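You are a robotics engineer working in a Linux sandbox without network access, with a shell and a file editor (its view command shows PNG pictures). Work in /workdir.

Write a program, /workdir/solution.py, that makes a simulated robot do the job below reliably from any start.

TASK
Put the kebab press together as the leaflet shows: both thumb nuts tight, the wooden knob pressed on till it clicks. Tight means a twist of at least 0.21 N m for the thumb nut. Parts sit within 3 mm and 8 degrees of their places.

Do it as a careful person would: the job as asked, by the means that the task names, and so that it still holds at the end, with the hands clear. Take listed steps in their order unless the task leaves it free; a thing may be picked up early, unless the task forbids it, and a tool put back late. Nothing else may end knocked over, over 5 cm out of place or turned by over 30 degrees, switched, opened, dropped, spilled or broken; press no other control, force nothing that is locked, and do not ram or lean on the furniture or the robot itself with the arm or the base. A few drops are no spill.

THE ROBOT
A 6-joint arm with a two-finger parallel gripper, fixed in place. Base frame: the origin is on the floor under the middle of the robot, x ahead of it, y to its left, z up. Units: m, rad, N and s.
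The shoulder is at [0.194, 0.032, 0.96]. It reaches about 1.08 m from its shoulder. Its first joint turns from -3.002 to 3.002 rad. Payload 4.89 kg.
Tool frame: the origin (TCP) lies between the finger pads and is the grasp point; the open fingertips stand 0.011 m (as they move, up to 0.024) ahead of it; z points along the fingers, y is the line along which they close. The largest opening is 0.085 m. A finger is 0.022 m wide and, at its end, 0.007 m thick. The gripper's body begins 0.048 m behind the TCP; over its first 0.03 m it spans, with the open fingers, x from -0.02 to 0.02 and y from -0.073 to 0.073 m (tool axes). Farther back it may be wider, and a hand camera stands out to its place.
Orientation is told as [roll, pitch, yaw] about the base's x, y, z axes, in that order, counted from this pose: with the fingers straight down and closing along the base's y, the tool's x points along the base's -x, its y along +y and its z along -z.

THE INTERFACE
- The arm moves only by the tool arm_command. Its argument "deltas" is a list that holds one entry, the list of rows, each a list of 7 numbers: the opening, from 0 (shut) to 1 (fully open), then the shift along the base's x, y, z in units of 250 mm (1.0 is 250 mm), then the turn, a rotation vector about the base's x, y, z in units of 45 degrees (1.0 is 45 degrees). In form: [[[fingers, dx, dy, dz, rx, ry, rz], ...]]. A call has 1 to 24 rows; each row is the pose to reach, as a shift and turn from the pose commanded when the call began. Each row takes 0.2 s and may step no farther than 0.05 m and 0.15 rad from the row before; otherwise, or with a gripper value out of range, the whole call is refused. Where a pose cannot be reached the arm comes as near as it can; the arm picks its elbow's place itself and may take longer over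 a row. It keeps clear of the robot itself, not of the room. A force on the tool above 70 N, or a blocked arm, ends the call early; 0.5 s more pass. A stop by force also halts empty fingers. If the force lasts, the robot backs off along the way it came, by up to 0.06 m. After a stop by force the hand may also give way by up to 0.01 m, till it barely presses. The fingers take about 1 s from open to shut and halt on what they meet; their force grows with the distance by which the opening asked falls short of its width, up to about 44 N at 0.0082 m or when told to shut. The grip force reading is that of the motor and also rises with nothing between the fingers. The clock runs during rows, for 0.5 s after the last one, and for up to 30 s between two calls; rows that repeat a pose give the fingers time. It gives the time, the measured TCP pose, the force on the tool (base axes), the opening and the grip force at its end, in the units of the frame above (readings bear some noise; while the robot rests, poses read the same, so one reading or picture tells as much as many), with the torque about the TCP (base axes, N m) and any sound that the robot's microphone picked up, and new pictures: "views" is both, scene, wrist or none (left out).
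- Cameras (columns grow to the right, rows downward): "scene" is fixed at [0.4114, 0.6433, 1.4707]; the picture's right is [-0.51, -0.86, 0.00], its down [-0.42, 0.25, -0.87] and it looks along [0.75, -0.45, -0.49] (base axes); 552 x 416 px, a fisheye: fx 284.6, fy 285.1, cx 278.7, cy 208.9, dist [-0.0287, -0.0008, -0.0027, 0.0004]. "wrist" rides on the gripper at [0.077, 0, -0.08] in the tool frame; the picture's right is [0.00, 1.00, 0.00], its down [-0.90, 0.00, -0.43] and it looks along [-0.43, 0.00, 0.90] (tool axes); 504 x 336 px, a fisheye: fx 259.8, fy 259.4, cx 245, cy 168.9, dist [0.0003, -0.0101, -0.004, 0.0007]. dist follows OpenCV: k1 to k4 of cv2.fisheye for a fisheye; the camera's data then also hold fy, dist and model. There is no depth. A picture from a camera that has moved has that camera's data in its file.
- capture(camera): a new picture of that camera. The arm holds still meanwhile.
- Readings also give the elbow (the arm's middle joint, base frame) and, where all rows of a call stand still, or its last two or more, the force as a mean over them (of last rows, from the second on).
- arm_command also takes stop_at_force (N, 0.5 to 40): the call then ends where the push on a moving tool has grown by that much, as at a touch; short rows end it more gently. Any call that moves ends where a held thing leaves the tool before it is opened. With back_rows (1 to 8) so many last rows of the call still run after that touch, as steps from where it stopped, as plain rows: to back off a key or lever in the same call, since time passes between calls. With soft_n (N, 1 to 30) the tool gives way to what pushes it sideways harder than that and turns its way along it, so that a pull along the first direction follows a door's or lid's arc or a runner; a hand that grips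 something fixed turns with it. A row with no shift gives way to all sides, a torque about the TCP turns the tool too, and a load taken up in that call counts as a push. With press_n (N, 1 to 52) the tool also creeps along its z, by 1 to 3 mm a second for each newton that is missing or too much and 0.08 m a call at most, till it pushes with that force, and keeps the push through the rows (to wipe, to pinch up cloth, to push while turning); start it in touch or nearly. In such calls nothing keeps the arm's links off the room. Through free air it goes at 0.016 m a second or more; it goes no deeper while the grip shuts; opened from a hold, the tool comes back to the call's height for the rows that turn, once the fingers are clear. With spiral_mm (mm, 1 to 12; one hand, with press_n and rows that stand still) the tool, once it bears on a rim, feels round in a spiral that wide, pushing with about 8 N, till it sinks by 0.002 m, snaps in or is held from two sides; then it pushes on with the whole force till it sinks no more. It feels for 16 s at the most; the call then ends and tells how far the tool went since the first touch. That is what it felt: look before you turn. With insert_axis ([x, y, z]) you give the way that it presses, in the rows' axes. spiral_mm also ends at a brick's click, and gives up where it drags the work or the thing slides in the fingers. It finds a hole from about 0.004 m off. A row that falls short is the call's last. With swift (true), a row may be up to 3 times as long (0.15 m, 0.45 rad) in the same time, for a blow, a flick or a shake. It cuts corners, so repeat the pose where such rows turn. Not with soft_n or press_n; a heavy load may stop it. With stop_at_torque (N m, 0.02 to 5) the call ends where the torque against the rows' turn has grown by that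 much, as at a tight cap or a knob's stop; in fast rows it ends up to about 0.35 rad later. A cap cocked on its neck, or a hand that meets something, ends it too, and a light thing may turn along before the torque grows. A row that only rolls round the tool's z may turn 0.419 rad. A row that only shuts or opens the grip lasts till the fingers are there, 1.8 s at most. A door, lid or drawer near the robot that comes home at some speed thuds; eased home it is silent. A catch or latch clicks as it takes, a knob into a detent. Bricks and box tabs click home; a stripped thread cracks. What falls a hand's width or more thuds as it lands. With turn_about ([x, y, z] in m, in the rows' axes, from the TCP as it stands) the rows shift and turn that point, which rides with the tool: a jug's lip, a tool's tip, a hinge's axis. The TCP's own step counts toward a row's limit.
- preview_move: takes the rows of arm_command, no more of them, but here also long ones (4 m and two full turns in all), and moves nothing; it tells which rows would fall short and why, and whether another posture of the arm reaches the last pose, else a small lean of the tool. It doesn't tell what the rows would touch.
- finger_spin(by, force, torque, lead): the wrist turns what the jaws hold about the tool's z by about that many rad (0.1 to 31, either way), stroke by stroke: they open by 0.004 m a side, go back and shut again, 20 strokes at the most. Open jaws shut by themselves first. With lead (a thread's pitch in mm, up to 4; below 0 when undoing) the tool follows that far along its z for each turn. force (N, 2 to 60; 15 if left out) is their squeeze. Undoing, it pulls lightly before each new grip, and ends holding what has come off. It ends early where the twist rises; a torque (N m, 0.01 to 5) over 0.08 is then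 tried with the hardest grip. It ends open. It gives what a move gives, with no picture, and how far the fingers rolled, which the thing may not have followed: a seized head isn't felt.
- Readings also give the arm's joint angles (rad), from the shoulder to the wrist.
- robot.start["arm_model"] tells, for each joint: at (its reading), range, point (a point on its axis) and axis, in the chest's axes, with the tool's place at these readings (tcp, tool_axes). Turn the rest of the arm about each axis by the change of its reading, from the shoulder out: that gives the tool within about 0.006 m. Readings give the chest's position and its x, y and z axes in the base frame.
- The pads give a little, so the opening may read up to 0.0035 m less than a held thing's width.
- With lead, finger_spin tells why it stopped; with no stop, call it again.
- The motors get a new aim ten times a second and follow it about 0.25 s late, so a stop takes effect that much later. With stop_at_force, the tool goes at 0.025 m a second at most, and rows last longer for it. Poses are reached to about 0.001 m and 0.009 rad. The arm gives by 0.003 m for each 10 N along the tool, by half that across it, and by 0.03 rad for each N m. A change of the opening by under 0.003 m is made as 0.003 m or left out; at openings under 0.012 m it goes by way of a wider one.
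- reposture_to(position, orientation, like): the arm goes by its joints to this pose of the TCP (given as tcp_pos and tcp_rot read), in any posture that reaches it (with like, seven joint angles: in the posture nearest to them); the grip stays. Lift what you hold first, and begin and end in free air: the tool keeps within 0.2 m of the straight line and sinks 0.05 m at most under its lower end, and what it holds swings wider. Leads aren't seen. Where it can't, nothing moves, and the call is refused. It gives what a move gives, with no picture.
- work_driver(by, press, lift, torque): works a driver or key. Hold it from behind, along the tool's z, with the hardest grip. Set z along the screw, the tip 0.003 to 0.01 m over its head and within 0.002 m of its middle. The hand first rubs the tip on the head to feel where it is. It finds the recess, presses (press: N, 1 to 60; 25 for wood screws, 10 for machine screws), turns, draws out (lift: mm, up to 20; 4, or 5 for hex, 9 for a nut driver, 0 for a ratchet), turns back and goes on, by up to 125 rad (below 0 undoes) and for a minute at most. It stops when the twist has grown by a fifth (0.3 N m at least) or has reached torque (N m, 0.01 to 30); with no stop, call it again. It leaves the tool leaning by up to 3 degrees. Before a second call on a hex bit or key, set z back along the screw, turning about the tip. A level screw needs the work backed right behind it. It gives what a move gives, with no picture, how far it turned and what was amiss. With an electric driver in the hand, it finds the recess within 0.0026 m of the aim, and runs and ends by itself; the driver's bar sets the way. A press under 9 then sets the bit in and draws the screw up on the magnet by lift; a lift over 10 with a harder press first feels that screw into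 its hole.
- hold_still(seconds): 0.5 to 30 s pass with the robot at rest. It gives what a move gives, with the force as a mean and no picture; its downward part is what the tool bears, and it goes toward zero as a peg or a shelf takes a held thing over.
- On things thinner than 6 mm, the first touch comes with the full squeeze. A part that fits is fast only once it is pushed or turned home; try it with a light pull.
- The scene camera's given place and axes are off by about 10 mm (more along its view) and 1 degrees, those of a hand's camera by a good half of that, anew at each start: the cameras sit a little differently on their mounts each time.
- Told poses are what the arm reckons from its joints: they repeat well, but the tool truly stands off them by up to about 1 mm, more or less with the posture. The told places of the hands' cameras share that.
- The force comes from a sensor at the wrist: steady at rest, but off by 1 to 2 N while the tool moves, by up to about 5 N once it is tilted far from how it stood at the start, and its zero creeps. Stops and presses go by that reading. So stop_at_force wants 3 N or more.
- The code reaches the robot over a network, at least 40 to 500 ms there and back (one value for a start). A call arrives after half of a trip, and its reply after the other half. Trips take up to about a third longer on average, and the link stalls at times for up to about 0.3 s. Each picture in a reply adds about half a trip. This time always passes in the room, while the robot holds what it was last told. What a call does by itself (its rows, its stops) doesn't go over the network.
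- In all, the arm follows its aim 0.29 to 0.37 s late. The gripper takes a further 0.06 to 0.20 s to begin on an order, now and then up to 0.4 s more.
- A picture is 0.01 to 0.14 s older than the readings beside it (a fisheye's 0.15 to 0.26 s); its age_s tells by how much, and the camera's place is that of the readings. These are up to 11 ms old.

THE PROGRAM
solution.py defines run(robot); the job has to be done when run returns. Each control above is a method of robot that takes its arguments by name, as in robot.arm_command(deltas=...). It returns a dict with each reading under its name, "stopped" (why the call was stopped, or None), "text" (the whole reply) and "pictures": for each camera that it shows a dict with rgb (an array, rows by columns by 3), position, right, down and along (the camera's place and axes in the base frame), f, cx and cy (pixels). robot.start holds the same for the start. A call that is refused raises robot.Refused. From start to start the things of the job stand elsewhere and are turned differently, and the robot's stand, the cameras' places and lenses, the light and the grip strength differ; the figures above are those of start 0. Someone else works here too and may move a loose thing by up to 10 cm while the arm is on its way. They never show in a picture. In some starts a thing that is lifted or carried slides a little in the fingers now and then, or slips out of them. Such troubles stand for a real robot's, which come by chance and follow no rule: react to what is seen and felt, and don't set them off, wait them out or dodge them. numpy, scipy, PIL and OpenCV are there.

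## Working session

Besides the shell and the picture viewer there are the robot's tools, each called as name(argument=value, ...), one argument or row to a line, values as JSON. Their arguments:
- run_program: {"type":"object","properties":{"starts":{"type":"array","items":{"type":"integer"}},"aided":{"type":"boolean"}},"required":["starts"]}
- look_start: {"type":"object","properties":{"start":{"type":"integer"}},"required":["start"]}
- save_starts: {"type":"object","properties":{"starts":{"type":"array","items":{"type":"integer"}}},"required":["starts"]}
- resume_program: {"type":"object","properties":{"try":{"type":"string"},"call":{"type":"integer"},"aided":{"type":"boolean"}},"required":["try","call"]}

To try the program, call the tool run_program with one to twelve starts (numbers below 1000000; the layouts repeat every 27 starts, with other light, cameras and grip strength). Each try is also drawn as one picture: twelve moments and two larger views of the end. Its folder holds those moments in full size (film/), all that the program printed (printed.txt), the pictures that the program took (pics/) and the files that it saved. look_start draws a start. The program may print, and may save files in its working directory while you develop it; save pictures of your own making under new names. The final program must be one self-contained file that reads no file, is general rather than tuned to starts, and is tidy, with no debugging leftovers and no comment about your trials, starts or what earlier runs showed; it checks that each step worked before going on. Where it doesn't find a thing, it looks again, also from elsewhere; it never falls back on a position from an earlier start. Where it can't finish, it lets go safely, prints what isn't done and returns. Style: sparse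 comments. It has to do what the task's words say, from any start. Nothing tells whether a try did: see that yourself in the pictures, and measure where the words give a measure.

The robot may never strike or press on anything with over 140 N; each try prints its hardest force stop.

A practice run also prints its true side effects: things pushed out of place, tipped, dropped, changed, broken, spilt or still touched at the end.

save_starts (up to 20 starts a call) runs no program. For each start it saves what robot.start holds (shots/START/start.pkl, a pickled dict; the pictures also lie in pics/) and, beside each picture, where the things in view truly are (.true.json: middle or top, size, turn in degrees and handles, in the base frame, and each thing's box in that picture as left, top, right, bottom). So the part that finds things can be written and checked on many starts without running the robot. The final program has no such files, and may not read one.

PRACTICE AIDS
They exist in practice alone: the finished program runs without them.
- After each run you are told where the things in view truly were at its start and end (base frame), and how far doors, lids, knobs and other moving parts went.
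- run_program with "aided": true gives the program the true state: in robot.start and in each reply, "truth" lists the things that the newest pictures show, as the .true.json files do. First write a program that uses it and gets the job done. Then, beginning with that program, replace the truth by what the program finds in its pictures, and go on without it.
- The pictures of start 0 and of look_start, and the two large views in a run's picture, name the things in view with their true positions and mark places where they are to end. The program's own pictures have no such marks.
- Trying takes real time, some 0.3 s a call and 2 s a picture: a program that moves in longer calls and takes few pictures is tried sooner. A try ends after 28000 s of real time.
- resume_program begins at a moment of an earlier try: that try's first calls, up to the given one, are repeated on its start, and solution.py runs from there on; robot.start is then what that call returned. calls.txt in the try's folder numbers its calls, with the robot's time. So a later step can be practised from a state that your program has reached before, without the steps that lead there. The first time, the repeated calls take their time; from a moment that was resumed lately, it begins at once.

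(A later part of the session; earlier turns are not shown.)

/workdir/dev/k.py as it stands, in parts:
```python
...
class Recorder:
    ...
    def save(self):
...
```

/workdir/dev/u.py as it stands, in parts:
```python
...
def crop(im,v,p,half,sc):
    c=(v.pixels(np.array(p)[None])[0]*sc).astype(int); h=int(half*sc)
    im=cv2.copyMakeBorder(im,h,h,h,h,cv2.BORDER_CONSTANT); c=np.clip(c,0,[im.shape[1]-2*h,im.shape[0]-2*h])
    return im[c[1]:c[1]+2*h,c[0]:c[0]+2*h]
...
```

run_program(
  starts=[109,111,117,120,122,124,125,128,134],
)

```text
start 109: the program ran to its end; ended at 1128 s after 301 calls; force stops 0; side effects: none; picture: runs/039_start109/film.png
truly, at the start (base frame, m): press stand middle [0.711, 0.286, 0.849], turned -45.0 degrees; steel dish middle [0.623, 0.125, 0.764], turned 117.0 degrees; black spacer middle [0.39, 0.306, 0.769], turned -131.0 degrees; black spacer middle [0.539, 0.201, 0.781], turned 175.0 degrees; wide yoke middle [0.576, 0.52, 0.772], turned -45.0 degrees; brass nozzle middle [0.732, 0.081, 0.78], turned -45.0 degrees; steel barrel middle [0.848, 0.217, 0.789], turned 127.0 degrees; white piston middle [0.933, 0.163, 0.814], turned -124.0 degrees; red crossbar middle [0.509, 0.453, 0.773], turned -45.0 degrees; green collar middle [0.626, 0.395, 0.76], turned -64.0 degrees; thumb nut middle [0.879, 0.009, 0.76], turned -158.0 degrees; thumb nut middle [0.815, -0.018, 0.76], turned 20.0 degrees; wooden knob middle [0.977, 0.017, 0.77], turned -166.0 degrees; blue prep board middle [0.689, 0.265, 0.746], turned -45.0 degrees; white plate rest middle [0.544, 0.488, 0.759], turned -45.0 degrees
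truly, at the end (base frame, m): press stand middle [0.711, 0.286, 0.849], turned -45.0 degrees; steel dish middle [0.711, 0.285, 0.782], turned 131.0 degrees; black spacer middle [0.659, 0.337, 0.799], turned -147.0 degrees; wide yoke middle [0.711, 0.286, 0.834], turned -45.0 degrees; steel barrel middle [0.711, 0.286, 0.877], turned 127.0 degrees; white piston middle [0.711, 0.286, 0.914], turned -108.0 degrees; red crossbar middle [0.711, 0.286, 0.922], turned -45.0 degrees; green collar middle [0.71, 0.286, 0.937], turned -94.0 degrees; thumb nut middle [0.762, 0.235, 0.937], turned -56.0 degrees; thumb nut middle [0.66, 0.337, 0.937], turned -131.0 degrees; wooden knob middle [0.711, 0.286, 0.983], turned -151.0 degrees; blue prep board middle [0.689, 0.265, 0.746], turned -45.0 degrees; white nozzle holder middle [0.732, 0.081, 0.765], turned -45.0 degrees

start 111: the program ran to its end; ended at 1286 s after 355 calls; force stops 0; side effects: none; picture: runs/039_start111/film.png
truly, at the start (base frame, m): press stand middle [0.705, -0.15, 0.849], turned -90.0 degrees; steel dish middle [0.53, -0.174, 0.764], turned 95.0 degrees; black spacer middle [0.55, -0.055, 0.781], turned -69.0 degrees; black spacer middle [0.886, -0.082, 0.753], turned 85.0 degrees; wide yoke middle [0.775, 0.11, 0.772], turned -90.0 degrees; brass nozzle middle [0.575, -0.31, 0.78], turned -90.0 degrees; steel barrel middle [0.822, -0.247, 0.789], turned -173.0 degrees; white piston middle [0.641, -0.388, 0.814], turned 161.0 degrees; red crossbar middle [0.68, 0.11, 0.773], turned -90.0 degrees; green collar middle [0.59, 0.029, 0.76], turned 85.0 degrees; thumb nut middle [0.6, -0.494, 0.76], turned -170.0 degrees; thumb nut middle [0.673, -0.32, 0.76], turned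 125.0 degrees; wooden knob middle [0.55, -0.566, 0.77], turned 103.0 degrees
truly, at the end (base frame, m): press stand middle [0.705, -0.15, 0.849], turned -90.0 degrees; steel dish middle [0.704, -0.151, 0.782], turned 109.0 degrees; black spacer middle [0.705, -0.222, 0.799], turned -84.0 degrees; wide yoke middle [0.705, -0.151, 0.834], turned -90.0 degrees; steel barrel middle [0.705, -0.15, 0.877], turned -176.0 degrees; white piston middle [0.704, -0.151, 0.914], turned 176.0 degrees; red crossbar middle [0.705, -0.15, 0.922], turned -90.0 degrees; green collar middle [0.705, -0.15, 0.937], turned 99.0 degrees; thumb nut middle [0.705, -0.078, 0.937], turned 42.0 degrees; thumb nut middle [0.705, -0.222, 0.937], turned -156.0 degrees; wooden knob middle [0.704, -0.151, 0.983], turned 133.0 degrees; blue prep board middle [0.675, -0.15, 0.746], turned -90.0 degrees; white nozzle holder middle [0.575, -0.31, 0.765], turned -90.0 degrees
Mishap: the arm was stopped in row 4: the held thing left the tool.

start 117: the program ran to its end; ended at 1564 s after 466 calls; force stops 0; side effects: none; picture: runs/039_start117/film.png
truly, at the start (base frame, m): press stand middle [0.868, -0.235, 0.849], turned -73.0 degrees; steel dish middle [0.704, -0.214, 0.764], turned -173.0 degrees; black spacer middle [0.646, -0.006, 0.781], turned -147.0 degrees; black spacer middle [0.677, -0.088, 0.781], turned -13.0 degrees; wide yoke middle [0.875, 0.068, 0.772], turned -90.0 degrees; brass nozzle middle [0.675, -0.352, 0.78], turned -90.0 degrees; steel barrel middle [0.794, -0.435, 0.789], turned -163.0 degrees; white piston middle [0.837, -0.539, 0.814], turned -115.0 degrees; red crossbar middle [0.78, 0.068, 0.773], turned -90.0 degrees; green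 collar middle [0.594, -0.168, 0.755], turned -18.0 degrees; thumb nut middle [0.661, -0.518, 0.76], turned -77.0 degrees; thumb nut middle [0.726, -0.512, 0.76], turned -68.0 degrees; wooden knob middle [0.702, -0.611, 0.77], turned 134.0 degrees; white plate rest middle [0.83, 0.068, 0.759], turned -90.0 degrees
truly, at the end (base frame, m): press stand middle [0.852, -0.239, 0.849], turned -84.0 degrees; steel dish middle [0.85, -0.24, 0.782], turned 121.0 degrees; black spacer middle [0.86, -0.31, 0.799], turned -154.0 degrees; black spacer middle [0.844, -0.168, 0.799], turned -6.0 degrees; wide yoke middle [0.851, -0.239, 0.834], turned -84.0 degrees; steel barrel middle [0.852, -0.24, 0.877], turned -138.0 degrees; white piston middle [0.852, -0.239, 0.914], turned -95.0 degrees; red crossbar middle [0.852, -0.239, 0.922], turned -84.0 degrees; green collar middle [0.852, -0.239, 0.937], turned 51.0 degrees; thumb nut middle [0.844, -0.168, 0.937], turned 80.0 degrees; thumb nut middle [0.859, -0.311, 0.937], turned -123.0 degrees; wooden knob middle [0.852, -0.239, 0.983], turned 155.0 degrees; blue prep board middle [0.775, -0.192, 0.746], turned -90.0 degrees; leaflet middle [1.117, -0.18, 0.873], turned -86.0 degrees; white nozzle holder middle [0.675, -0.352, 0.765], turned -90.0 degrees
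Mishap: the thumb nut is no longer there.
Mishap: the arm was stopped in row 4: the held thing left the tool.
Mishap: the arm was stopped in row 5: the held thing left the tool.

start 120: the program ran to its end; ended at 1085 s after 311 calls; force stops 0; side effects: none; picture: runs/039_start120/film.png
truly, at the start (base frame, m): press stand middle [0.706, -0.223, 0.849], turned 28.0 degrees; steel dish middle [0.485, -0.219, 0.764], turned 9.0 degrees; black spacer middle [0.571, -0.032, 0.781], turned 30.0 degrees; black spacer middle [0.557, -0.117, 0.781], turned -171.0 degrees; wide yoke middle [0.725, 0.06, 0.772], turned -90.0 degrees; brass nozzle middle [0.525, -0.36, 0.78], turned -90.0 degrees; steel barrel middle [0.512, -0.55, 0.789], turned -118.0 degrees; white piston middle [0.717, -0.53, 0.814], turned -126.0 degrees; red crossbar middle [0.63, 0.06, 0.773], turned -90.0 degrees; green collar middle [0.467, -0.023, 0.76], turned 80.0 degrees; thumb nut middle [0.599, -0.453, 0.76], turned -28.0 degrees; thumb nut middle [0.618, -0.516, 0.76], turned 110.0 degrees; wooden knob middle [0.57, -0.701, 0.758], turned 63.0 degrees; blue prep board middle [0.625, -0.2, 0.746], turned -90.0 degrees; white nozzle holder middle [0.525, -0.36, 0.765], turned -90.0 degrees; white plate rest middle [0.68, 0.06, 0.759], turned -90.0 degrees
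truly, at the end (base frame, m): press stand middle [0.706, -0.223, 0.849], turned 28.0 degrees; steel dish middle [0.706, -0.224, 0.782], turned 65.0 degrees; black spacer middle [0.643, -0.256, 0.799], turned -165.0 degrees; wide yoke middle [0.706, -0.223, 0.834], turned -152.0 degrees; steel barrel middle [0.706, -0.223, 0.877], turned -90.0 degrees; white piston middle [0.706, -0.222, 0.914], turned -113.0 degrees; red crossbar middle [0.706, -0.223, 0.922], turned -152.0 degrees; green collar middle [0.706, -0.222, 0.937], turned 33.0 degrees; thumb nut middle [0.643, -0.257, 0.937], turned 130.0 degrees; thumb nut middle [0.769, -0.189, 0.937], turned -35.0 degrees; wooden knob middle [0.706, -0.222, 0.983], turned -150.0 degrees; blue prep board middle [0.625, -0.2, 0.746], turned -90.0 degrees; leaflet middle [0.974, -0.102, 0.873], turned -101.0 degrees; white nozzle holder middle [0.525, -0.36, 0.765], turned -90.0 degrees

start 122: the program ran to its end; ended at 1129 s after 326 calls; force stops 0; side effects: none; picture: runs/039_start122/film.png
truly, at the start (base frame, m): press stand middle [0.355, -0.569, 0.849], turned -134.0 degrees; steel dish middle [0.183, -0.483, 0.764], turned -142.0 degrees; black spacer middle [0.483, -0.198, 0.781], turned 91.0 degrees; black spacer middle [0.484, -0.562, 0.781], turned 141.0 degrees; wide yoke middle [0.585, -0.429, 0.772], turned -134.0 degrees; brass nozzle middle [0.15, -0.594, 0.78], turned -134.0 degrees; steel barrel middle [0.338, -0.783, 0.789], turned -124.0 degrees; white piston middle [0.27, -0.733, 0.814], turned 172.0 degrees; red crossbar middle [0.517, -0.364, 0.773], turned -134.0 degrees; green collar middle [0.391, -0.332, 0.76], turned 29.0 degrees; thumb nut middle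 [0.124, -0.725, 0.76], turned 72.0 degrees; thumb nut middle [0.268, -0.841, 0.76], turned -160.0 degrees; wooden knob middle [0.014, -0.831, 0.77], turned -48.0 degrees; white plate rest middle [0.553, -0.398, 0.759], turned -134.0 degrees; blue prep board middle [0.333, -0.548, 0.746], turned -134.0 degrees; leaflet middle [0.647, -0.681, 0.873], turned -132.0 degrees
truly, at the end (base frame, m): press stand middle [0.355, -0.569, 0.849], turned -134.0 degrees; steel dish middle [0.354, -0.569, 0.782], turned -127.0 degrees; wide yoke middle [0.355, -0.569, 0.834], turned -133.0 degrees; steel barrel middle [0.354, -0.569, 0.877], turned -124.0 degrees; white piston middle [0.355, -0.568, 0.914], turned -173.0 degrees; red crossbar middle [0.355, -0.569, 0.922], turned -134.0 degrees; green collar middle [0.354, -0.569, 0.937], turned 15.0 degrees; thumb nut middle [0.305, -0.621, 0.937], turned 165.0 degrees; thumb nut middle [0.405, -0.517, 0.937], turned 104.0 degrees; wooden knob middle [0.355, -0.568, 0.983], turned -17.0 degrees; blue prep board middle [0.333, -0.548, 0.746], turned -134.0 degrees; white nozzle holder middle [0.15, -0.594, 0.765], turned -134.0 degrees; leaflet middle [0.647, -0.681, 0.873], turned -132.0 degrees

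start 124: the program ran to its end; ended at 964 s after 288 calls; force stops 0; side effects: none; picture: runs/039_start124/film.png
truly, at the start (base frame, m): press stand middle [0.786, -0.352, 0.849], turned 72.0 degrees; steel dish middle [0.623, -0.215, 0.764], turned 122.0 degrees; black spacer middle [0.895, 0.002, 0.781], turned -59.0 degrees; black spacer middle [0.809, -0.121, 0.781], turned -179.0 degrees; wide yoke middle [0.99, -0.184, 0.772], turned -135.0 degrees; brass nozzle middle [0.551, -0.337, 0.78], turned -135.0 degrees; steel barrel middle [0.629, -0.47, 0.789], turned -47.0 degrees; white piston middle [0.586, -0.574, 0.814], turned 44.0 degrees; red crossbar middle [0.923, -0.116, 0.773], turned -135.0 degrees; green collar middle [0.871, 0.075, 0.76], turned -55.0 degrees; thumb nut middle [0.493, -0.462, 0.76], turned -103.0 degrees; thumb nut middle [0.537, -0.497, 0.76], turned -122.0 degrees; wooden knob middle [0.467, -0.363, 0.77], turned -90.0 degrees; white nozzle holder middle [0.551, -0.337, 0.765], turned -135.0 degrees
truly, at the end (base frame, m): press stand middle [0.786, -0.352, 0.849], turned 72.0 degrees; steel dish middle [0.784, -0.352, 0.782], turned 120.0 degrees; black spacer middle [0.763, -0.421, 0.799], turned -96.0 degrees; wide yoke middle [0.785, -0.353, 0.834], turned -108.0 degrees; steel barrel middle [0.786, -0.352, 0.877], turned -34.0 degrees; white piston middle [0.785, -0.352, 0.914], turned 71.0 degrees; red crossbar middle [0.785, -0.353, 0.922], turned -108.0 degrees; green collar middle [0.785, -0.352, 0.937], turned -59.0 degrees; thumb nut middle [0.763, -0.421, 0.937], turned -159.0 degrees; thumb nut middle [0.808, -0.284, 0.937], turned -163.0 degrees; wooden knob middle [0.785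, -0.352, 0.983], turned -63.0 degrees; blue prep board middle [0.735, -0.296, 0.746], turned -135.0 degrees; leaflet middle [0.992, -0.516, 0.873], turned -121.0 degrees; white nozzle holder middle [0.551, -0.337, 0.765], turned -135.0 degrees

start 125: the program ran to its end; ended at 1625 s after 489 calls; force stops 0; side effects: none; picture: runs/039_start125/film.png
truly, at the start (base frame, m): press stand middle [0.868, -0.274, 0.849], turned 131.0 degrees; steel dish middle [0.692, -0.136, 0.764], turned 78.0 degrees; black spacer middle [0.814, -0.09, 0.781], turned 7.0 degrees; black spacer middle [0.933, 0.023, 0.781], turned 47.0 degrees; wide yoke middle [1.05, -0.117, 0.772], turned -135.0 degrees; brass nozzle middle [0.612, -0.272, 0.78], turned -135.0 degrees; steel barrel middle [0.77, -0.482, 0.789], turned -89.0 degrees; white piston middle [0.605, -0.535, 0.814], turned 129.0 degrees; red crossbar middle [0.983, -0.049, 0.773], turned -135.0 degrees; green collar middle [0.961, 0.083, 0.76], turned 37.0 degrees; thumb nut middle [0.586, -0.349, 0.76], turned -107.0 degrees; thumb nut middle [0.663, -0.568, 0.76], turned -15.0 degrees; wooden knob middle [0.41, -0.385, 0.77], turned -116.0 degrees; white nozzle holder middle [0.612, -0.272, 0.765], turned -135.0 degrees
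truly, at the end (base frame, m): press stand middle [0.754, -0.354, 0.849], turned 156.0 degrees; steel dish middle [0.753, -0.355, 0.782], turned 129.0 degrees; black spacer middle [0.688, -0.325, 0.799], turned -3.0 degrees; wide yoke middle [0.753, -0.354, 0.834], turned 156.0 degrees; steel barrel middle [0.753, -0.354, 0.877], turned -115.0 degrees; white piston middle [0.754, -0.354, 0.914], turned 149.0 degrees; red crossbar middle [0.754, -0.354, 0.922], turned 156.0 degrees; green collar middle [0.753, -0.354, 0.937], turned 13.0 degrees; thumb nut middle [0.688, -0.324, 0.937], turned 74.0 degrees; thumb nut middle [0.819, -0.383, 0.937], turned 87.0 degrees; wooden knob middle [0.754, -0.354, 0.983], turned -95.0 degrees; white nozzle holder middle [0.611, -0.273, 0.765], turned -135.0 degrees; blue prep board middle [0.795, -0.23, 0.746], turned -135.0 degrees; leaflet middle [1.051, -0.477, 0.873], turned -132.0 degrees

start 128: the program ran to its end; ended at 1537 s after 414 calls; force stops 0; side effects: none; picture: runs/039_start128/film.png
truly, at the start (base frame, m): press stand middle [0.756, 0.337, 0.849], turned 56.0 degrees; steel dish middle [0.599, 0.149, 0.764], turned -17.0 degrees; black spacer middle [0.477, 0.377, 0.781], turned -48.0 degrees; black spacer middle [0.56, 0.316, 0.781], turned -174.0 degrees; wide yoke middle [0.569, 0.525, 0.772], turned -45.0 degrees; brass nozzle middle [0.724, 0.087, 0.78], turned -45.0 degrees; steel barrel middle [0.938, 0.243, 0.789], turned 141.0 degrees; white piston middle [0.937, 0.065, 0.814], turned 166.0 degrees; red crossbar middle [0.501, 0.458, 0.773], turned -45.0 degrees; green collar middle [0.355, 0.373, 0.76], turned -127.0 degrees; thumb nut middle [0.778, 0.168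, 0.76], turned 97.0 degrees; thumb nut middle [0.833, 0.01, 0.76], turned 8.0 degrees; wooden knob middle [0.994, -0.055, 0.76], turned 66.0 degrees; white nozzle holder middle [0.724, 0.087, 0.765], turned -45.0 degrees; blue prep board middle [0.682, 0.271, 0.746], turned -45.0 degrees
truly, at the end (base frame, m): press stand middle [0.756, 0.337, 0.849], turned 56.0 degrees; steel dish middle [0.756, 0.336, 0.782], turned 21.0 degrees; black spacer middle [0.797, 0.396, 0.799], turned -59.0 degrees; black spacer middle [0.716, 0.277, 0.799], turned -147.0 degrees; wide yoke middle [0.756, 0.337, 0.834], turned -124.0 degrees; steel barrel middle [0.756, 0.338, 0.877], turned 151.0 degrees; white piston middle [0.756, 0.337, 0.914], turned -169.0 degrees; red crossbar middle [0.756, 0.336, 0.922], turned 56.0 degrees; green collar middle [0.756, 0.337, 0.937], turned 155.0 degrees; thumb nut middle [0.716, 0.277, 0.937], turned -100.0 degrees; thumb nut middle [0.797, 0.396, 0.937], turned -154.0 degrees; wooden knob middle [0.756, 0.337, 0.983], turned -12.0 degrees; leaflet middle [0.909, 0.515, 0.873], turned -43.0 degrees; blue prep board middle [0.682, 0.271, 0.746], turned -45.0 degrees
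Mishap: the arm was stopped in row 8: the held thing left the tool.

start 134: the program ran to its end; ended at 1195 s after 341 calls; force stops 0; side effects: none; picture: runs/039_start134/film.png
truly, at the start (base frame, m): press stand middle [0.805, -0.15, 0.849], turned -90.0 degrees; steel dish middle [0.651, -0.181, 0.764], turned -144.0 degrees; black spacer middle [0.987, 0.061, 0.753], turned 93.0 degrees; black spacer middle [0.709, 0.063, 0.781], turned 167.0 degrees; wide yoke middle [0.875, 0.11, 0.772], turned -90.0 degrees; brass nozzle middle [0.675, -0.31, 0.78], turned -90.0 degrees; steel barrel middle [0.793, -0.342, 0.789], turned 20.0 degrees; white piston middle [0.94, -0.203, 0.814], turned -150.0 degrees; red crossbar middle [0.78, 0.11, 0.773], turned -90.0 degrees; green collar middle [0.676, 0.126, 0.76], turned 127.0 degrees; thumb nut middle [0.881, -0.394, 0.76], turned -90.0 degrees; thumb nut middle [0.769, -0.436, 0.76], turned 172.0 degrees; wooden knob middle [1.012, -0.417, 0.758], turned 116.0 degrees; white plate rest middle [0.83, 0.11, 0.759], turned -90.0 degrees
truly, at the end (base frame, m): press stand middle [0.805, -0.15, 0.849], turned -90.0 degrees; steel dish middle [0.806, -0.151, 0.782], turned -130.0 degrees; black spacer middle [0.805, -0.077, 0.799], turned 75.0 degrees; black spacer middle [0.805, -0.222, 0.799], turned 145.0 degrees; wide yoke middle [0.805, -0.15, 0.834], turned -90.0 degrees; steel barrel middle [0.804, -0.15, 0.877], turned 35.0 degrees; white piston middle [0.805, -0.15, 0.914], turned -150.0 degrees; red crossbar middle [0.805, -0.15, 0.922], turned -90.0 degrees; green collar middle [0.805, -0.15, 0.937], turned 97.0 degrees; thumb nut middle [0.805, -0.222, 0.937],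 turned 6.0 degrees; thumb nut middle [0.805, -0.078, 0.937], turned 78.0 degrees; wooden knob middle [0.805, -0.15, 0.983], turned -171.0 degrees; blue prep board middle [0.775, -0.15, 0.746], turned -90.0 degrees; white nozzle holder middle [0.675, -0.31, 0.765], turned -90.0 degrees; leaflet middle [1.116, -0.167, 0.873], turned -84.0 degrees
```

```bash
cd /workdir; sed -n 1130,1654p solution.py
```

```text
        if evidence(views, self.board, []) < 0.33:
            raise Trouble("the board cannot be made out")
        self.things[-1].pose = leaflet_pose(views, self.board)
        self.press = [self.spot(STAND, views) or self.seek(STAND)]
        for kind in PARTS:
            self.spot(kind, views)
            if kind is NOZZLE:
                self.calibrate(views)
        for kind, riders in ((HOLDER, [NOZZLE]), (REST, [YOKE, BAR])):
            if middles := [thing.middle[:2] for thing in self.loose if thing.kind in riders]:
                rack = Thing(kind, pose(self.board.pose[:3, :3], np.r_[np.mean(middles, 0), BOARD_TOP]))
                slide(views, [rack], self.scenery, 0.06, 0.002)
                if self.confirm(rack, views) > 0.22:
                    self.things.append(rack)
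        views += self.circle(self.press[0].middle, 0.15, 0.17, (-1.3, 0, 1.3))
        views += self.circle(self.press[0].middle, 0.04, 0.22, (2.5, -2.5))
        self.calibrate(views)

    def follow_stand(self, views):
        """Finds the stand again, and with it all that is on it."""
        stand, known = self.press[0], self.press[0].pose
        mounts = [undo(known) @ thing.pose for thing in self.press]

        def move(at):
            for thing, mount in zip(self.press, mounts):
                thing.pose = at @ turn(Z, np.pi * (at[:3, 0] @ known[:3, 0] < 0)) @ mount

        found = []
        for at in [known] + [thing.pose for _, thing in locate(STAND, views, self.board, [])[:1]]:
            move(at)
            found.append((self.confirm(stand, views), stand.pose))
        score, at = ranked(found)[0]
        move(at if score > 0.22 else known)
        if score <= 0.22:
            raise Trouble("the stand is not in sight")

    def overview(self):
        """New pictures of everything."""
        self.rise(1.02)
        views = self.tour()
        self.follow_stand(views)
        views += self.circle(self.press[0].middle, 0.15, 0.19, (-1.3, 0, 1.3))
        self.follow_stand(views)
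        return views

    def recheck(self, parts, views):
        """Forgets those of the parts that are no longer in their places, and finds the missing ones anew."""
        for part in parts:
            if (score := self.confirm(part, views)) < 0.36:
                self.things.remove(part)
                if self.missing(part.kind) and not self.spot(part.kind, views, max(0.3, 1.2 * score)):
                    self.add([(score, part)], 0.2)
        for kind in PARTS:
            if self.missing(kind):
                self.spot(kind, views)


# ---------------------------------------------------------------- the job

class Step:
    """Where a part goes, how high it is let go, and the things that it is threaded onto or into (mm above the board)."""

    def __init__(self, kind, side, seat, free, *guides):
        self.kind, self.x, self.seat, self.free = kind, side * POST, seat / 1000, free / 1000
        self.guides = [(guide, z / 1000) for guide, z in guides]
        self.hover = self.guides[0][1] + 0.012
        self.rises = np.linspace(0, self.hover - self.free, 4)


STEPS = [
    Step(DISH, 0, 18, 20, (STAND, 27)),
    Step(SPACER, -1, 18, 83, (STAND, 194), (STAND, 163)),
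    Step(SPACER, 1, 18, 83, (STAND, 194), (STAND, 163)),
    Step(YOKE, 0, 76, 121, (STAND, 194), (STAND, 163)),
    Step(NOZZLE, 0, 60, 60, (YOKE, 88), (YOKE, 78)),
    Step(BARREL, 0, 88, 88, (NOZZLE, 100)),
    Step(PISTON, 0, 100, 100, (BARREL, 163)),
    Step(BAR, 0, 163, 163, (PISTON, 225), (STAND, 194)),
    Step(NUT, -1, 177, 191, (STAND, 194)),
    Step(NUT, 1, 177, 191, (STAND, 194)),
    Step(COLLAR, 0, 177, 177, (PISTON, 225)),
    Step(KNOB, 0, 213, 214, (PISTON, 225)),
]


class Job(Bench):
    reviewed = False

    def station(self, step, height, guide=STAND):
        """The part's pose at a height above its seat's axis, as the guide marks that."""
        thing = next(thing for thing in self.press if thing.kind is guide)
        on_axis = carry(thing.pose, np.array([[step.x, 0, min(BOARD_TOP + height - thing.place[2], guide.height)]]))[0]
        return pose(self.press[0].pose[:3, :3], np.r_[on_axis[:2], BOARD_TOP + height])

    def stand_moved(self, view):
        """Whether the picture shows too little red where the stand's foot should be."""
        stand = self.press[0]
        points = carry(stand.pose, np.array([(x, y, 0.018) for x, y in product(
            np.linspace(-0.09, 0.09, 19), np.linspace(-0.054, 0.054, 11))]))
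        points = points[view.shows(points)]
        points = points[view.clear(points + 0.001 * Z, self.scenery)]
        return len(points) > 15 and view.tint("red", points).mean() < 0.5

    def pick(self, part, grip, grasp, play=PLAY):
        kind, planned = part.kind, part.pose
        self.opening = kind.size + play
        self.go(grasp @ shift(-BACK * Z))
        if self.confirm(part, [self.snap()], 0.015) < 0.16 or norm(part.place - planned[:3, 3]) > 0.005:
            raise Trouble(f"the {kind.name} is no longer there")
        grasp = part.pose @ undo(planned) @ grasp
        self.follow([line(self.tool, grasp @ shift(-0.7 * BACK * Z))])
        if not self.creep(grasp, 8):
            raise Trouble(f"the fingers met something on their way to the {kind.name}")
        error = (undo(self.tool) @ grasp)[:3, 3]
        self.fingers(0)
        if abs(self.width - kind.size) > 0.003:
            raise Trouble(f"the fingers missed the {kind.name}")
        self.things.remove(part)
        self.held, self.grip, self.clicked = part, shift(error * [1, 0, 1]) @ undo(grip), False
        self.taken_from = part.pose
        self.mark_grip(self.snap())
        self.lift()

    def lift(self):
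        """Raises the held part straight up till it is free of all things."""
        path = shift(np.arange(0.025, 0.22, 0.005)[:, None] * Z) @ self.tool
        free = distance(self.things, carry(path @ self.grip, self.held.kind.body), 0.01).min(1) > 0.004
        if not self.creep(raised(self.tool, path[free.argmax(), 2, 3]), 15, 0.005):
            self.check_hold()
            raise Trouble(f"the {self.held.kind.name} is stuck")
        self.check_hold()

    @property
    def holding(self):
        return abs(self.width - self.held.kind.size) < 0.004

    def check_hold(self):
        if not self.holding:
            raise Trouble(f"the {self.held.kind.name} slipped")

    def mark_grip(self, view):
        """Remembers where the held part's edges show."""
        part = self.held
        fit([view], [[part]], self.scenery, [0.0006] * 3 + [0.008] * 3, (4, 3, 2, 1.5))
        points, uv, normals = view.edges(part, self.scenery)
        slopes = dot(view.slopes(points), normals[:, None])
        points += slopes * (view.gaps(uv, normals, 2.5, part.kind.colour)[0] / dot(slopes, slopes))[:, None]
        sharp = np.flatnonzero(view.support(view.pixels(points), normals) > 0.25)[::1 + len(points) // 500]
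        part.pose = self.tool @ self.grip
        self.marks = carry(undo(part.pose), points[sharp]), normals[sharp]

    def measure_grip(self, view):
        """Finds those edges again, and tells whether the part has slid or swung in the fingers."""
        self.check_hold()
        (points, normals), pads = self.marks, shift((fingertip(self.width) - 0.008) * Z)
        bins = direction(normals, 4)
        weights = 1 / (np.bincount(bins)[bins] + 5)

        def scores(moves):
            support = view.support(view.pixels(carry(self.tool @ nudge(pads, moves) @ self.grip, points)), normals)
            return support @ weights * (1 - 12 * norm(moves[:, :3], axis=1) - abs(moves[:, 4]))

        best = np.zeros(6)
        for size, ranges in ((1, ((-10, 11), (-5, 20), (-12, 13))), (0.25, [(-4, 5)] * 3)):
            ticks = np.array([(x, 0, z, 0, pitch, 0) for x, z, pitch in product(*(range(*ends) for ends in ranges))])
            moves = best + size * ticks * np.repeat([0.0008, 0.025], 3)
            best = moves[scores(moves).argmax()]
        still, moved = scores(np.array([0 * best, best]))
        if slid := moved > 1.12 * still:
            self.grip = nudge(pads, best) @ self.grip
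            self.held.pose = self.tool @ self.grip
        return slid

    def facing(self, goal, rises):
        """The best of the ways round in which the held part can be brought to the goal."""
        kind = self.held.kind
        (cost,), (best,) = self.best(kind, goal @ alike(kind), undo(self.grip)[None], rises, margin=-0.0015)
        if np.isinf(cost):
            raise Trouble(f"the {kind.name} cannot be put there as it is held")
        return undo(goal) @ best

    def let_go(self, at):
        part, self.held = self.held, None
        self.fingers(part.kind.size + PLAY)
        part.pose = at
        self.things.append(part)
        self.back_off()

    def free_places(self, kind, near):
        """Places on the board, within easy reach and clear of all things, best first."""
        grid = carry(self.board.pose, np.array([(x, y, BOARD.height) for x, y in product(
            np.arange(-0.36, 0.37, 0.02), np.arange(-0.1, 0.13, 0.02))]))
        room = distance(self.scenery, grid + 0.01 * Z, 0.15) - kind.half.max()
        cost = 0.08 * norm(grid - near, axis=1) - np.minimum(room, 0.07) + np.maximum(norm((grid - BASE)[:, :2], axis=1) - 0.8, 0)
        places = []
        for i in np.argsort(cost):
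            if room[i] > 0.015 and all(norm(grid[i] - place) > 0.07 for place in places):
                places.append(grid[i])
        return places[:4]

    def perches(self, part):
        """Poses in which to set a part down: upright if possible, else on its side, else upside down."""
        kind = part.kind
        yaws = heading(self.board.pose[:3, 0]) + np.arange(8) * np.pi / 4
        places = self.free_places(kind, part.middle)
        upright = [resting(kind, place, 0, yaw) for place in places for yaw in yaws[:1 if kind.round else 4]]
        tilts = (1.3, 1.57, 1.8) if kind.round and len(kind.rests) > 1 else ()
        lying = [resting(kind, place, tilt, yaw) for tilt, place, yaw in product(tilts, places, yaws)]
        return upright + lying + [resting(kind, place, np.pi) for place in places if np.pi in kind.rests]

    def set_down(self, perch):
        part = self.held
        facing = self.facing(perch, (0, 0.02))
        for _ in range(2):
            self.go(shift(0.02 * Z) @ perch @ facing @ undo(self.grip))
            if not self.measure_grip(self.snap()):
                break
        self.creep(shift(-0.004 * Z) @ perch @ facing @ undo(self.grip), 4, 0.002)
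        self.check_hold()
        part.sure = False
        self.let_go(perch)

    def move_over(self, part):
        """Puts a part nearer, or more upright, for a better grip."""
        perches = self.perches(part)
        for play, cant in product((PLAY, PLAY / 2), (0, 0.08, 0.16)):
            if plan := self.plan(part, perches, (0, 0.02), cant=cant, play=play):
                perch, grip, grasp = plan
                self.pick(part, grip, grasp, play)
                return self.set_down(perch)
        self.push(part)

    def push(self, part):
        """Pushes a part that offers no grip into the open, or off its edge, with the shut fingertips."""
        kind, body, middle = part.kind, carry(part.pose, part.kind.body), part.middle
        ways = turn(Z, heading(part.pose[:3, 0]) + np.arange(24) * np.pi / 12)[:, :3, 0]
        shifts = np.linspace(0.01, 0.04, 4)[:, None, None] * ways
        room = distance([thing for thing in self.scenery if thing is not part], body + 0.003 * Z + shifts[:, :, None], 0.02).min(2)
        target = (self.free_places(kind, middle) or [self.board.place])[0]
        steps = terrain([self.board], middle + shifts + kind.half[1] * ways) - terrain([self.board], middle[None])
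        merits = room.mean(0) - abs(steps).mean(0) - 0.1 * norm(middle + shifts[-1] - target, axis=1)
        if not kind.round:
            merits += 0.03 * abs(ways @ part.pose[:3, 2])
        height = body[:, 2].min() + 0.004 if kind.round else body[:, 2].max() - 0.004
        for way in ways[np.argsort(-merits)]:
            ahead = (body - middle)[abs((body - middle) @ np.cross(Z, way)) < 0.012] @ way
            poses = self.fingertips(np.r_[middle[:2], height] + (ahead.min(initial=0) - 0.013) * way)
            costs = self.rate(poses, 0, ()) + sum(self.rate(shift(k * way) @ poses, 0, (), [part]) for k in (0.022, 0.045))
            if np.isfinite(costs.min()):
                break
        else:
            raise Trouble(f"there is no way to get at the {kind.name}")
        start, part.sure, self.opening = poses[costs.argmin()], False, 0
        self.go(start @ shift(-BACK * Z))
        if self.creep(start):
            self.creep(shift(0.045 * way) @ start, 10)
        part.pose = shift(max((self.tool - start)[:3, 3] @ way - 0.006, 0) * way) @ part.pose
        self.send(line(self.tool, shift(-0.006 * way) @ self.tool))
        self.back_off()

    def thread(self, step, facing):
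        """Lowers the held part onto or into its guides, and tells whether it got all the way."""
        def aim(height, guide):
            return self.station(step, height, guide) @ facing @ undo(self.grip)

        def height():
            self.check_hold()
            return (self.held.pose @ undo(facing))[2, 3] - BOARD_TOP

        for guide, entry in step.guides:
            if height() > entry and self.creep(aim(entry + 0.003, guide)):
                self.creep(aim(entry - 0.004, guide), step=0.002)
            if height() > entry - 0.0013:
                self.send([self.tool] * 2, press_n=6, spiral_mm=3, insert_axis=[0, 0, -1])
            if height() > entry - 0.0013:
                return False
        falls = step.free > step.seat + 0.02
        for _ in range(3):
            if height() > step.free + 0.008:
                self.creep(aim(step.free + 0.005, STAND), 12, 0.005)
        if height() < step.free + 0.008:
            self.creep(aim(step.free - 0.003 * (not falls), STAND), step=0.002)
        return height() < step.free + (0.02 if falls else 0.0045)

    def insert(self, step):
        misses = 0
        for _ in range(6):
            facing = self.facing(self.station(step, step.free), step.rises)
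            hover = self.station(step, step.hover, step.guides[0][0]) @ facing
            self.bring(hover @ undo(self.grip))
            view = self.snap()
            if self.measure_grip(view):
                continue
            if self.stand_moved(view) and not self.reviewed:
                raise Trouble("the stand has moved")
            if self.thread(step, facing):
                return self.held.pose @ undo(facing)
            self.creep(shift((hover[2, 3] - self.held.place[2]) * Z) @ self.tool, 15, 0.005)
            if (misses := misses + 1) == 2:
                break
        raise Trouble(f"the {step.kind.name} does not go in")

    def is_on(self, part, step):
        """Whether the part sits on its guide already."""
        seat = self.station(step, step.seat)
        offsets = carry(undo(seat) @ part.pose @ alike(part.kind), part.kind.body) - part.kind.body
        highest = step.free - step.seat - 0.002 if part.kind is NUT else 0.003
        return np.any((norm(offsets[..., :2], axis=-1).max(1) < 0.005) & (offsets[..., 2].max(1) < highest))

    def inspect(self, part, step):
        """Checks that the part has come to rest on its seat; in doubt, from several sides."""
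        seat, expected = self.station(step, step.seat), part.pose
        seated = self.confirm(part, [self.snap()], 0.006, edge_evidence) > 0.3 and norm(part.place - seat[:3, 3]) < 0.0024
        if not seated:
            part.pose = expected
            views = self.circle(part.middle, 0.15, 0.17, (-1.3, 0, 1.3))
            self.confirm(part, views, 0.006)
            free = Thing(part.kind, part.pose)
            others = [thing for thing in self.scenery if thing is not part]
            fit(views, [[free]], others, [0.002] * 3 + [0.03] * 3)
            seated = (edge_evidence(views, free, others) > 0.24 and free.pose[2, 2] > 0.996
                      and norm(free.middle - seat[:3, 3] - part.kind.height / 2 * Z) < 0.003)
        if not seated:
            part.sure = False
            raise Trouble(f"the {part.kind.name} is not on its seat")
        part.pose = pose(part.pose[:3, :3], (part.place + expected[:3, 3]) / 2)

    def screw(self, nut, step):
        """Runs the nut down its stud and tightens it."""
        if self.held:
            self.held = None
            self.things.append(nut)
        else:
            plan = self.plan(nut, [nut.pose], (0,), upright=True)
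            if not plan:
                raise Trouble("there is no way to grip the thumb nut")
            self.opening = NUT.size + PLAY
            self.go(plan[2] @ shift(-BACK * Z))
            self.creep(plan[2], 8)
        heights = np.arange(step.seat - 0.003, step.hover, 0.0005)
        for _ in range(10):
            stopped = self.call("finger_spin", by=10, force=20, torque=0.27, lead=2)["stopped"]
            self.opening = self.width
            nut.pose = self.station(step, step.seat)
            scores = search([self.snap()], [nut], self.scenery, shift((heights - step.seat)[:, None] * Z))
            height = heights[scores.argmax()]
            nut.pose = self.station(step, height)
            if stopped or scores.max() < 0.15:
                break
            upright = turn(Z, heading(self.tool[:3, 0]) + np.pi) @ DOWN
            centred = shift(nut.place + (0.006 + fingertip(NUT.size)) * Z) @ upright
            self.follow([line(self.tool, shift(0.005 * Z) @ centred), line(shift(0.005 * Z) @ centred, centred)])
        self.back_off()
        if "torque" not in (stopped or "") or height > step.seat + 0.0025:
            raise Trouble("the thumb nut does not come tight")

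    def press_knob(self, step):
        """Presses the knob with the shut fingertips till it clicks."""
        poses = self.fingertips(self.station(step, step.free + KNOB.height + 0.008, PISTON)[:3, 3])
        start = poses[self.rate(poses, 0, (0,)).argmin()]
        self.opening = 0
        self.go(start)
        self.creep(shift(-0.012 * Z) @ start, step=0.002)
        for _ in range(20):
            if self.clicked or self.force[2] > 55:
                break
            self.send([shift(-0.0015 * Z) @ self.tool] * 2)
        self.send(line(self.tool, shift(0.02 * Z) @ self.tool))
        self.back_off()
        if not self.clicked:
            raise Trouble("the knob does not click")

    def berth(self):
        """Where to move the stand if the arm cannot stand upright over both posts or get past them to a part."""
        stand, reaches = self.press[0], []
        for part in self.loose:
            poses = (part.pose @ alike(part.kind) @ holds(part.kind)[0][:, None]).reshape(-1, 4, 4)
            costs = self.rate(poses, part.kind.size, (0,), [part, stand])
            if np.isfinite(costs).any():
                reaches.append(arm_balls(inverse(poses[np.isfinite(costs)])[0], hand_balls(part.kind.size + PLAY)))
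        reaches.sort(key=lambda reach: len(reach[0]))

        def serves(at, slack):
            trial = Thing(STAND, at)
            return norm((carry(at, POSTS) - BASE)[:, :2], axis=1).max() < 0.867 - slack and all(
                (distance([trial], centres, radii + 0.05) - radii).min(1).max() > slack for centres, radii in reaches)

        if serves(stand.pose, 0.002):
            return None
        ticks = np.arange(-0.15, 0.151, 0.01)
        moves = np.array([(x, y, 0, 0, 0, yaw) for x, y, yaw in product(ticks, ticks, np.arange(-0.45, 0.46, 0.09))])
        poses = nudge(shift(stand.place), moves) @ stand.pose
        ways = norm(carry(poses, POSTS) - carry(stand.pose, POSTS), axis=-1)
        around = [thing for thing in self.scenery if thing not in self.press]
        for at in poses[np.argsort(ways.sum(1) + ways.max(1))]:
            on_board = np.all(abs(carry(undo(self.board.pose) @ at, POSTS)[:, :2]) < BOARD.half[:2] - 0.03)
            if on_board and serves(at, 0.012) and distance(around, carry(line(stand.pose, at, 0.02), STAND.body), 0.02).min() > 0.008:
                return at

    def make_room(self):
        """Pulls the stand into its berth, a post at a time."""
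        stand = self.press[0]
        for pulls in range(12):
            if (goal := self.berth()) is None:
                break
            ways = carry(goal, POSTS) - carry(stand.pose, POSTS)
            way, post = ways[norm(ways, axis=1).argmax()], POSTS[norm(ways, axis=1).argmax()]
            way = way * min(1, 0.05 / norm(way))
            grips, costs = holds(POLE)
            poses = stand.pose @ shift(post) @ alike(POLE) @ grips[:, None]
            costs = costs[:, None] + self.rate(poses, POLE.size, ()) + self.rate(shift(way) @ poses, POLE.size, (), self.press)
            if np.isinf(costs.min()):
                break
            grasp = poses.reshape(-1, 4, 4)[costs.argmin()]
            self.opening = POLE.size + PLAY
            self.go(grasp @ shift(-BACK * Z))
            if not self.creep(grasp, 8):
                raise Trouble("the fingers met something on their way to the post")
            self.fingers(0)
            self.creep(shift(way) @ self.tool, 35)
            self.fingers(POLE.size + PLAY)
            pivot = carry(stand.pose, -post[None])[0]
            before, after = (carry(stand.pose, post[None])[0] - pivot + k * (self.tool - grasp)[:3, 3] * [1, 1, 0] for k in (0, 1))
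            motion = nudge(shift(pivot), [*(after - norm(before) * unit(after)), 0, 0, np.cross(unit(before), unit(after))[2]])
            for thing in self.press:
                thing.pose = motion @ thing.pose
            self.back_off()
            self.follow_stand(self.circle(stand.middle, 0.15, 0.2, (-1.3, 0, 1.3)))
        if pulls:
            self.review()

    def review(self):
        """Looks everything over again, and first of all the guide on which the next part is to go."""
        views, step = self.overview(), STEPS[len(self.press) - 1]
        part = Thing(step.kind, self.station(step, step.seat))
        self.things = [thing for thing in self.things if thing in self.press or thing.kind is not step.kind
                       or norm((thing.middle - part.place)[:2]) > 0.02]
        others, lifts = self.loose, shift(np.arange(0, step.guides[0][1] - step.seat, 0.001)[:, None] * Z)
        part.pose = lifts[search(views, [part], self.scenery, lifts).argmax()] @ part.pose
        if self.confirm(part, views, test=edge_evidence) > 0.24:
            self.things.append(part)
        self.recheck(others, views)

    def choose(self, step):
        """The nearest loose part for this step, once it is known well enough to be gripped."""
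        for _ in range(5):
            if self.missing(step.kind):
                self.seek(step.kind)
            parts = [thing for thing in self.loose if thing.kind is step.kind]
            part = min(parts, key=lambda thing: norm(thing.place - self.station(step, step.free)[:3, 3]))
            if part.sure:
                return part
            self.study(part)
        raise Trouble(f"the {step.kind.name} cannot be made out")

    def put(self, step):
        kind = step.kind
        self.make_room()
        for _ in range(4):
            part = self.choose(step)
            if self.is_on(part, step):
                part.pose = self.station(step, step.seat if kind is not NUT else part.place[2] - BOARD_TOP)
                break
            if plan := self.plan(part, [self.station(step, step.free)], step.rises, upright=kind is NUT):
                self.pick(part, *plan[1:])
                reached = self.insert(step)
                if kind is not NUT:
                    self.let_go(pose(self.press[0].pose[:3, :3], np.r_[reached[:2, 3], BOARD_TOP + step.seat]))
                break
            self.move_over(part)
        else:
            raise Trouble(f"there is no good grip on the {kind.name}")
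        if kind is NUT:
            self.screw(part, step)
        self.inspect(part, step)
        if kind is KNOB:
            self.press_knob(step)
        self.press.append(part)

    def empty_hand(self):
        """Sets down what the hand still holds, opens it and draws it back."""
        part = self.held
        if part and self.holding:
            try:
                self.lift()
                for perch in [*self.perches(part), self.taken_from]:
                    if np.isfinite(self.best(part.kind, perch @ alike(part.kind), undo(self.grip)[None], (0, 0.02), margin=-0.0015)[0]):
                        return self.set_down(perch)
            except MISHAPS as trouble:
                print(f"Mishap while setting the {part.kind.name} down: {trouble}.")
        if self.held:
            self.held, self.last_held = None, self.held.middle
        if self.opening < self.width - 0.002 or self.width < 0.002:
            self.fingers(self.width + PLAY)
        self.back_off()

    def persist(self, action, *arguments):
        """Tries an action till it works, and looks things over after each mishap."""
        for attempt in range(7):
            try:
                self.reviewed = attempt > 0
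                if attempt:
                    self.empty_hand()
                if attempt and self.press:
                    self.review()
                return action(*arguments)
            except MISHAPS as trouble:
                print(f"Mishap: {trouble}.")
        raise Trouble("it failed too often")


def run(robot):
    job = Job(robot)
    try:
        job.persist(job.survey)
        for step in STEPS:
            job.persist(job.put, step)
    except Trouble:
        print("Not done:", ", ".join(step.kind.name for step in STEPS[max(len(job.press) - 1, 0):]))
    finally:
        try:
            job.empty_hand()
            job.rise(1.1)
        except MISHAPS as trouble:
            print(f"The hand is not drawn back: {trouble}.")
```

View /workdir/runs/039_start125/film.png

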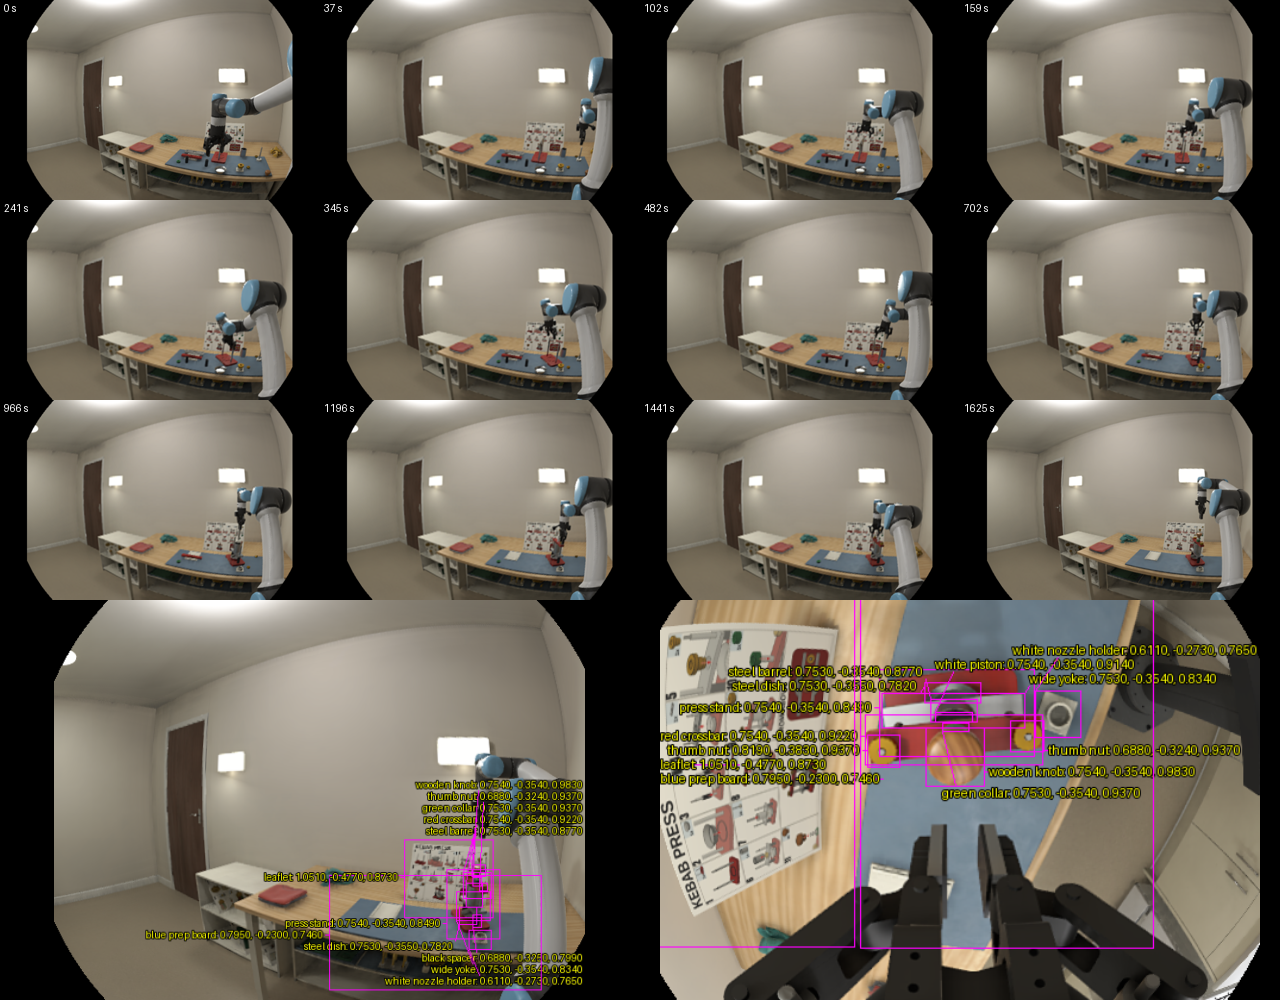

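View /workdir/runs/039_start122/film.png

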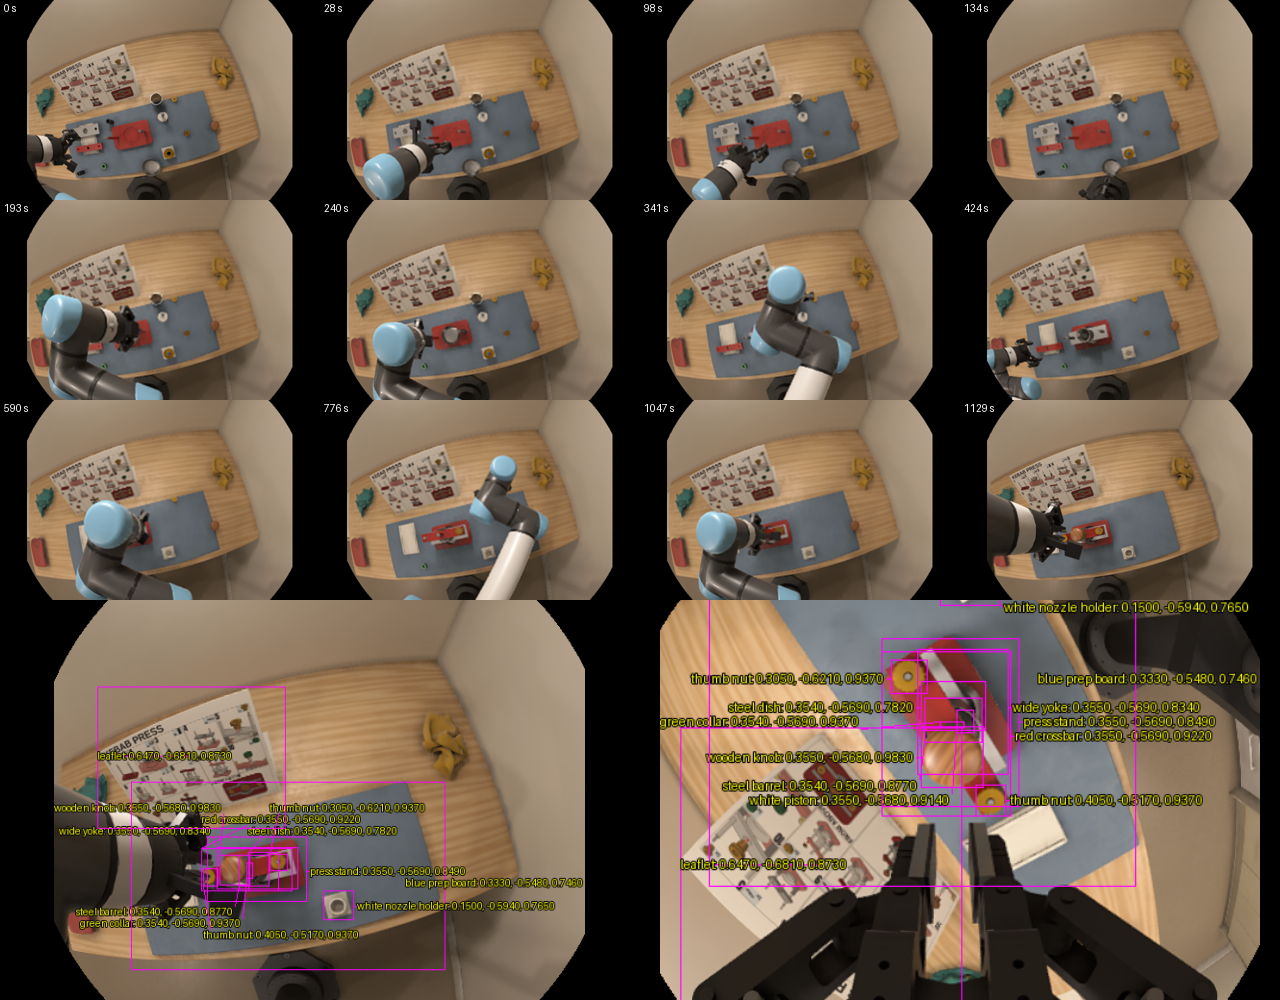

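```bash
cd /workdir; python3 - <<'E'
from PIL import Image, ImageDraw
import glob
runs=['038_start110','038_start113','039_start109','039_start111','039_start117','039_start120','039_start124','039_start128','039_start134']
W,H=600,400
M=Image.new('RGB',(3*W,3*H))
for i,r in enumerate(runs):
    im=Image.open(f'runs/{r}/film.png').convert('RGB').crop((660,600,1260,1000))
    ImageDraw.Draw(im).text((4,385),r,fill=(0,255,0))
    M.paste(im,((i%3)*W,(i//3)*H))
M.save('tmp/ends_039.png')
E
awk 'length>125{print NR": "length}' solution.py
```

```text
284: 127
610: 126
613: 145
614: 127
621: 132
627: 127
702: 130
728: 126
915: 128
1007: 132
1323: 130
1367: 131
1526: 134
1540: 127
1552: 131
1553: 127
1616: 136
```

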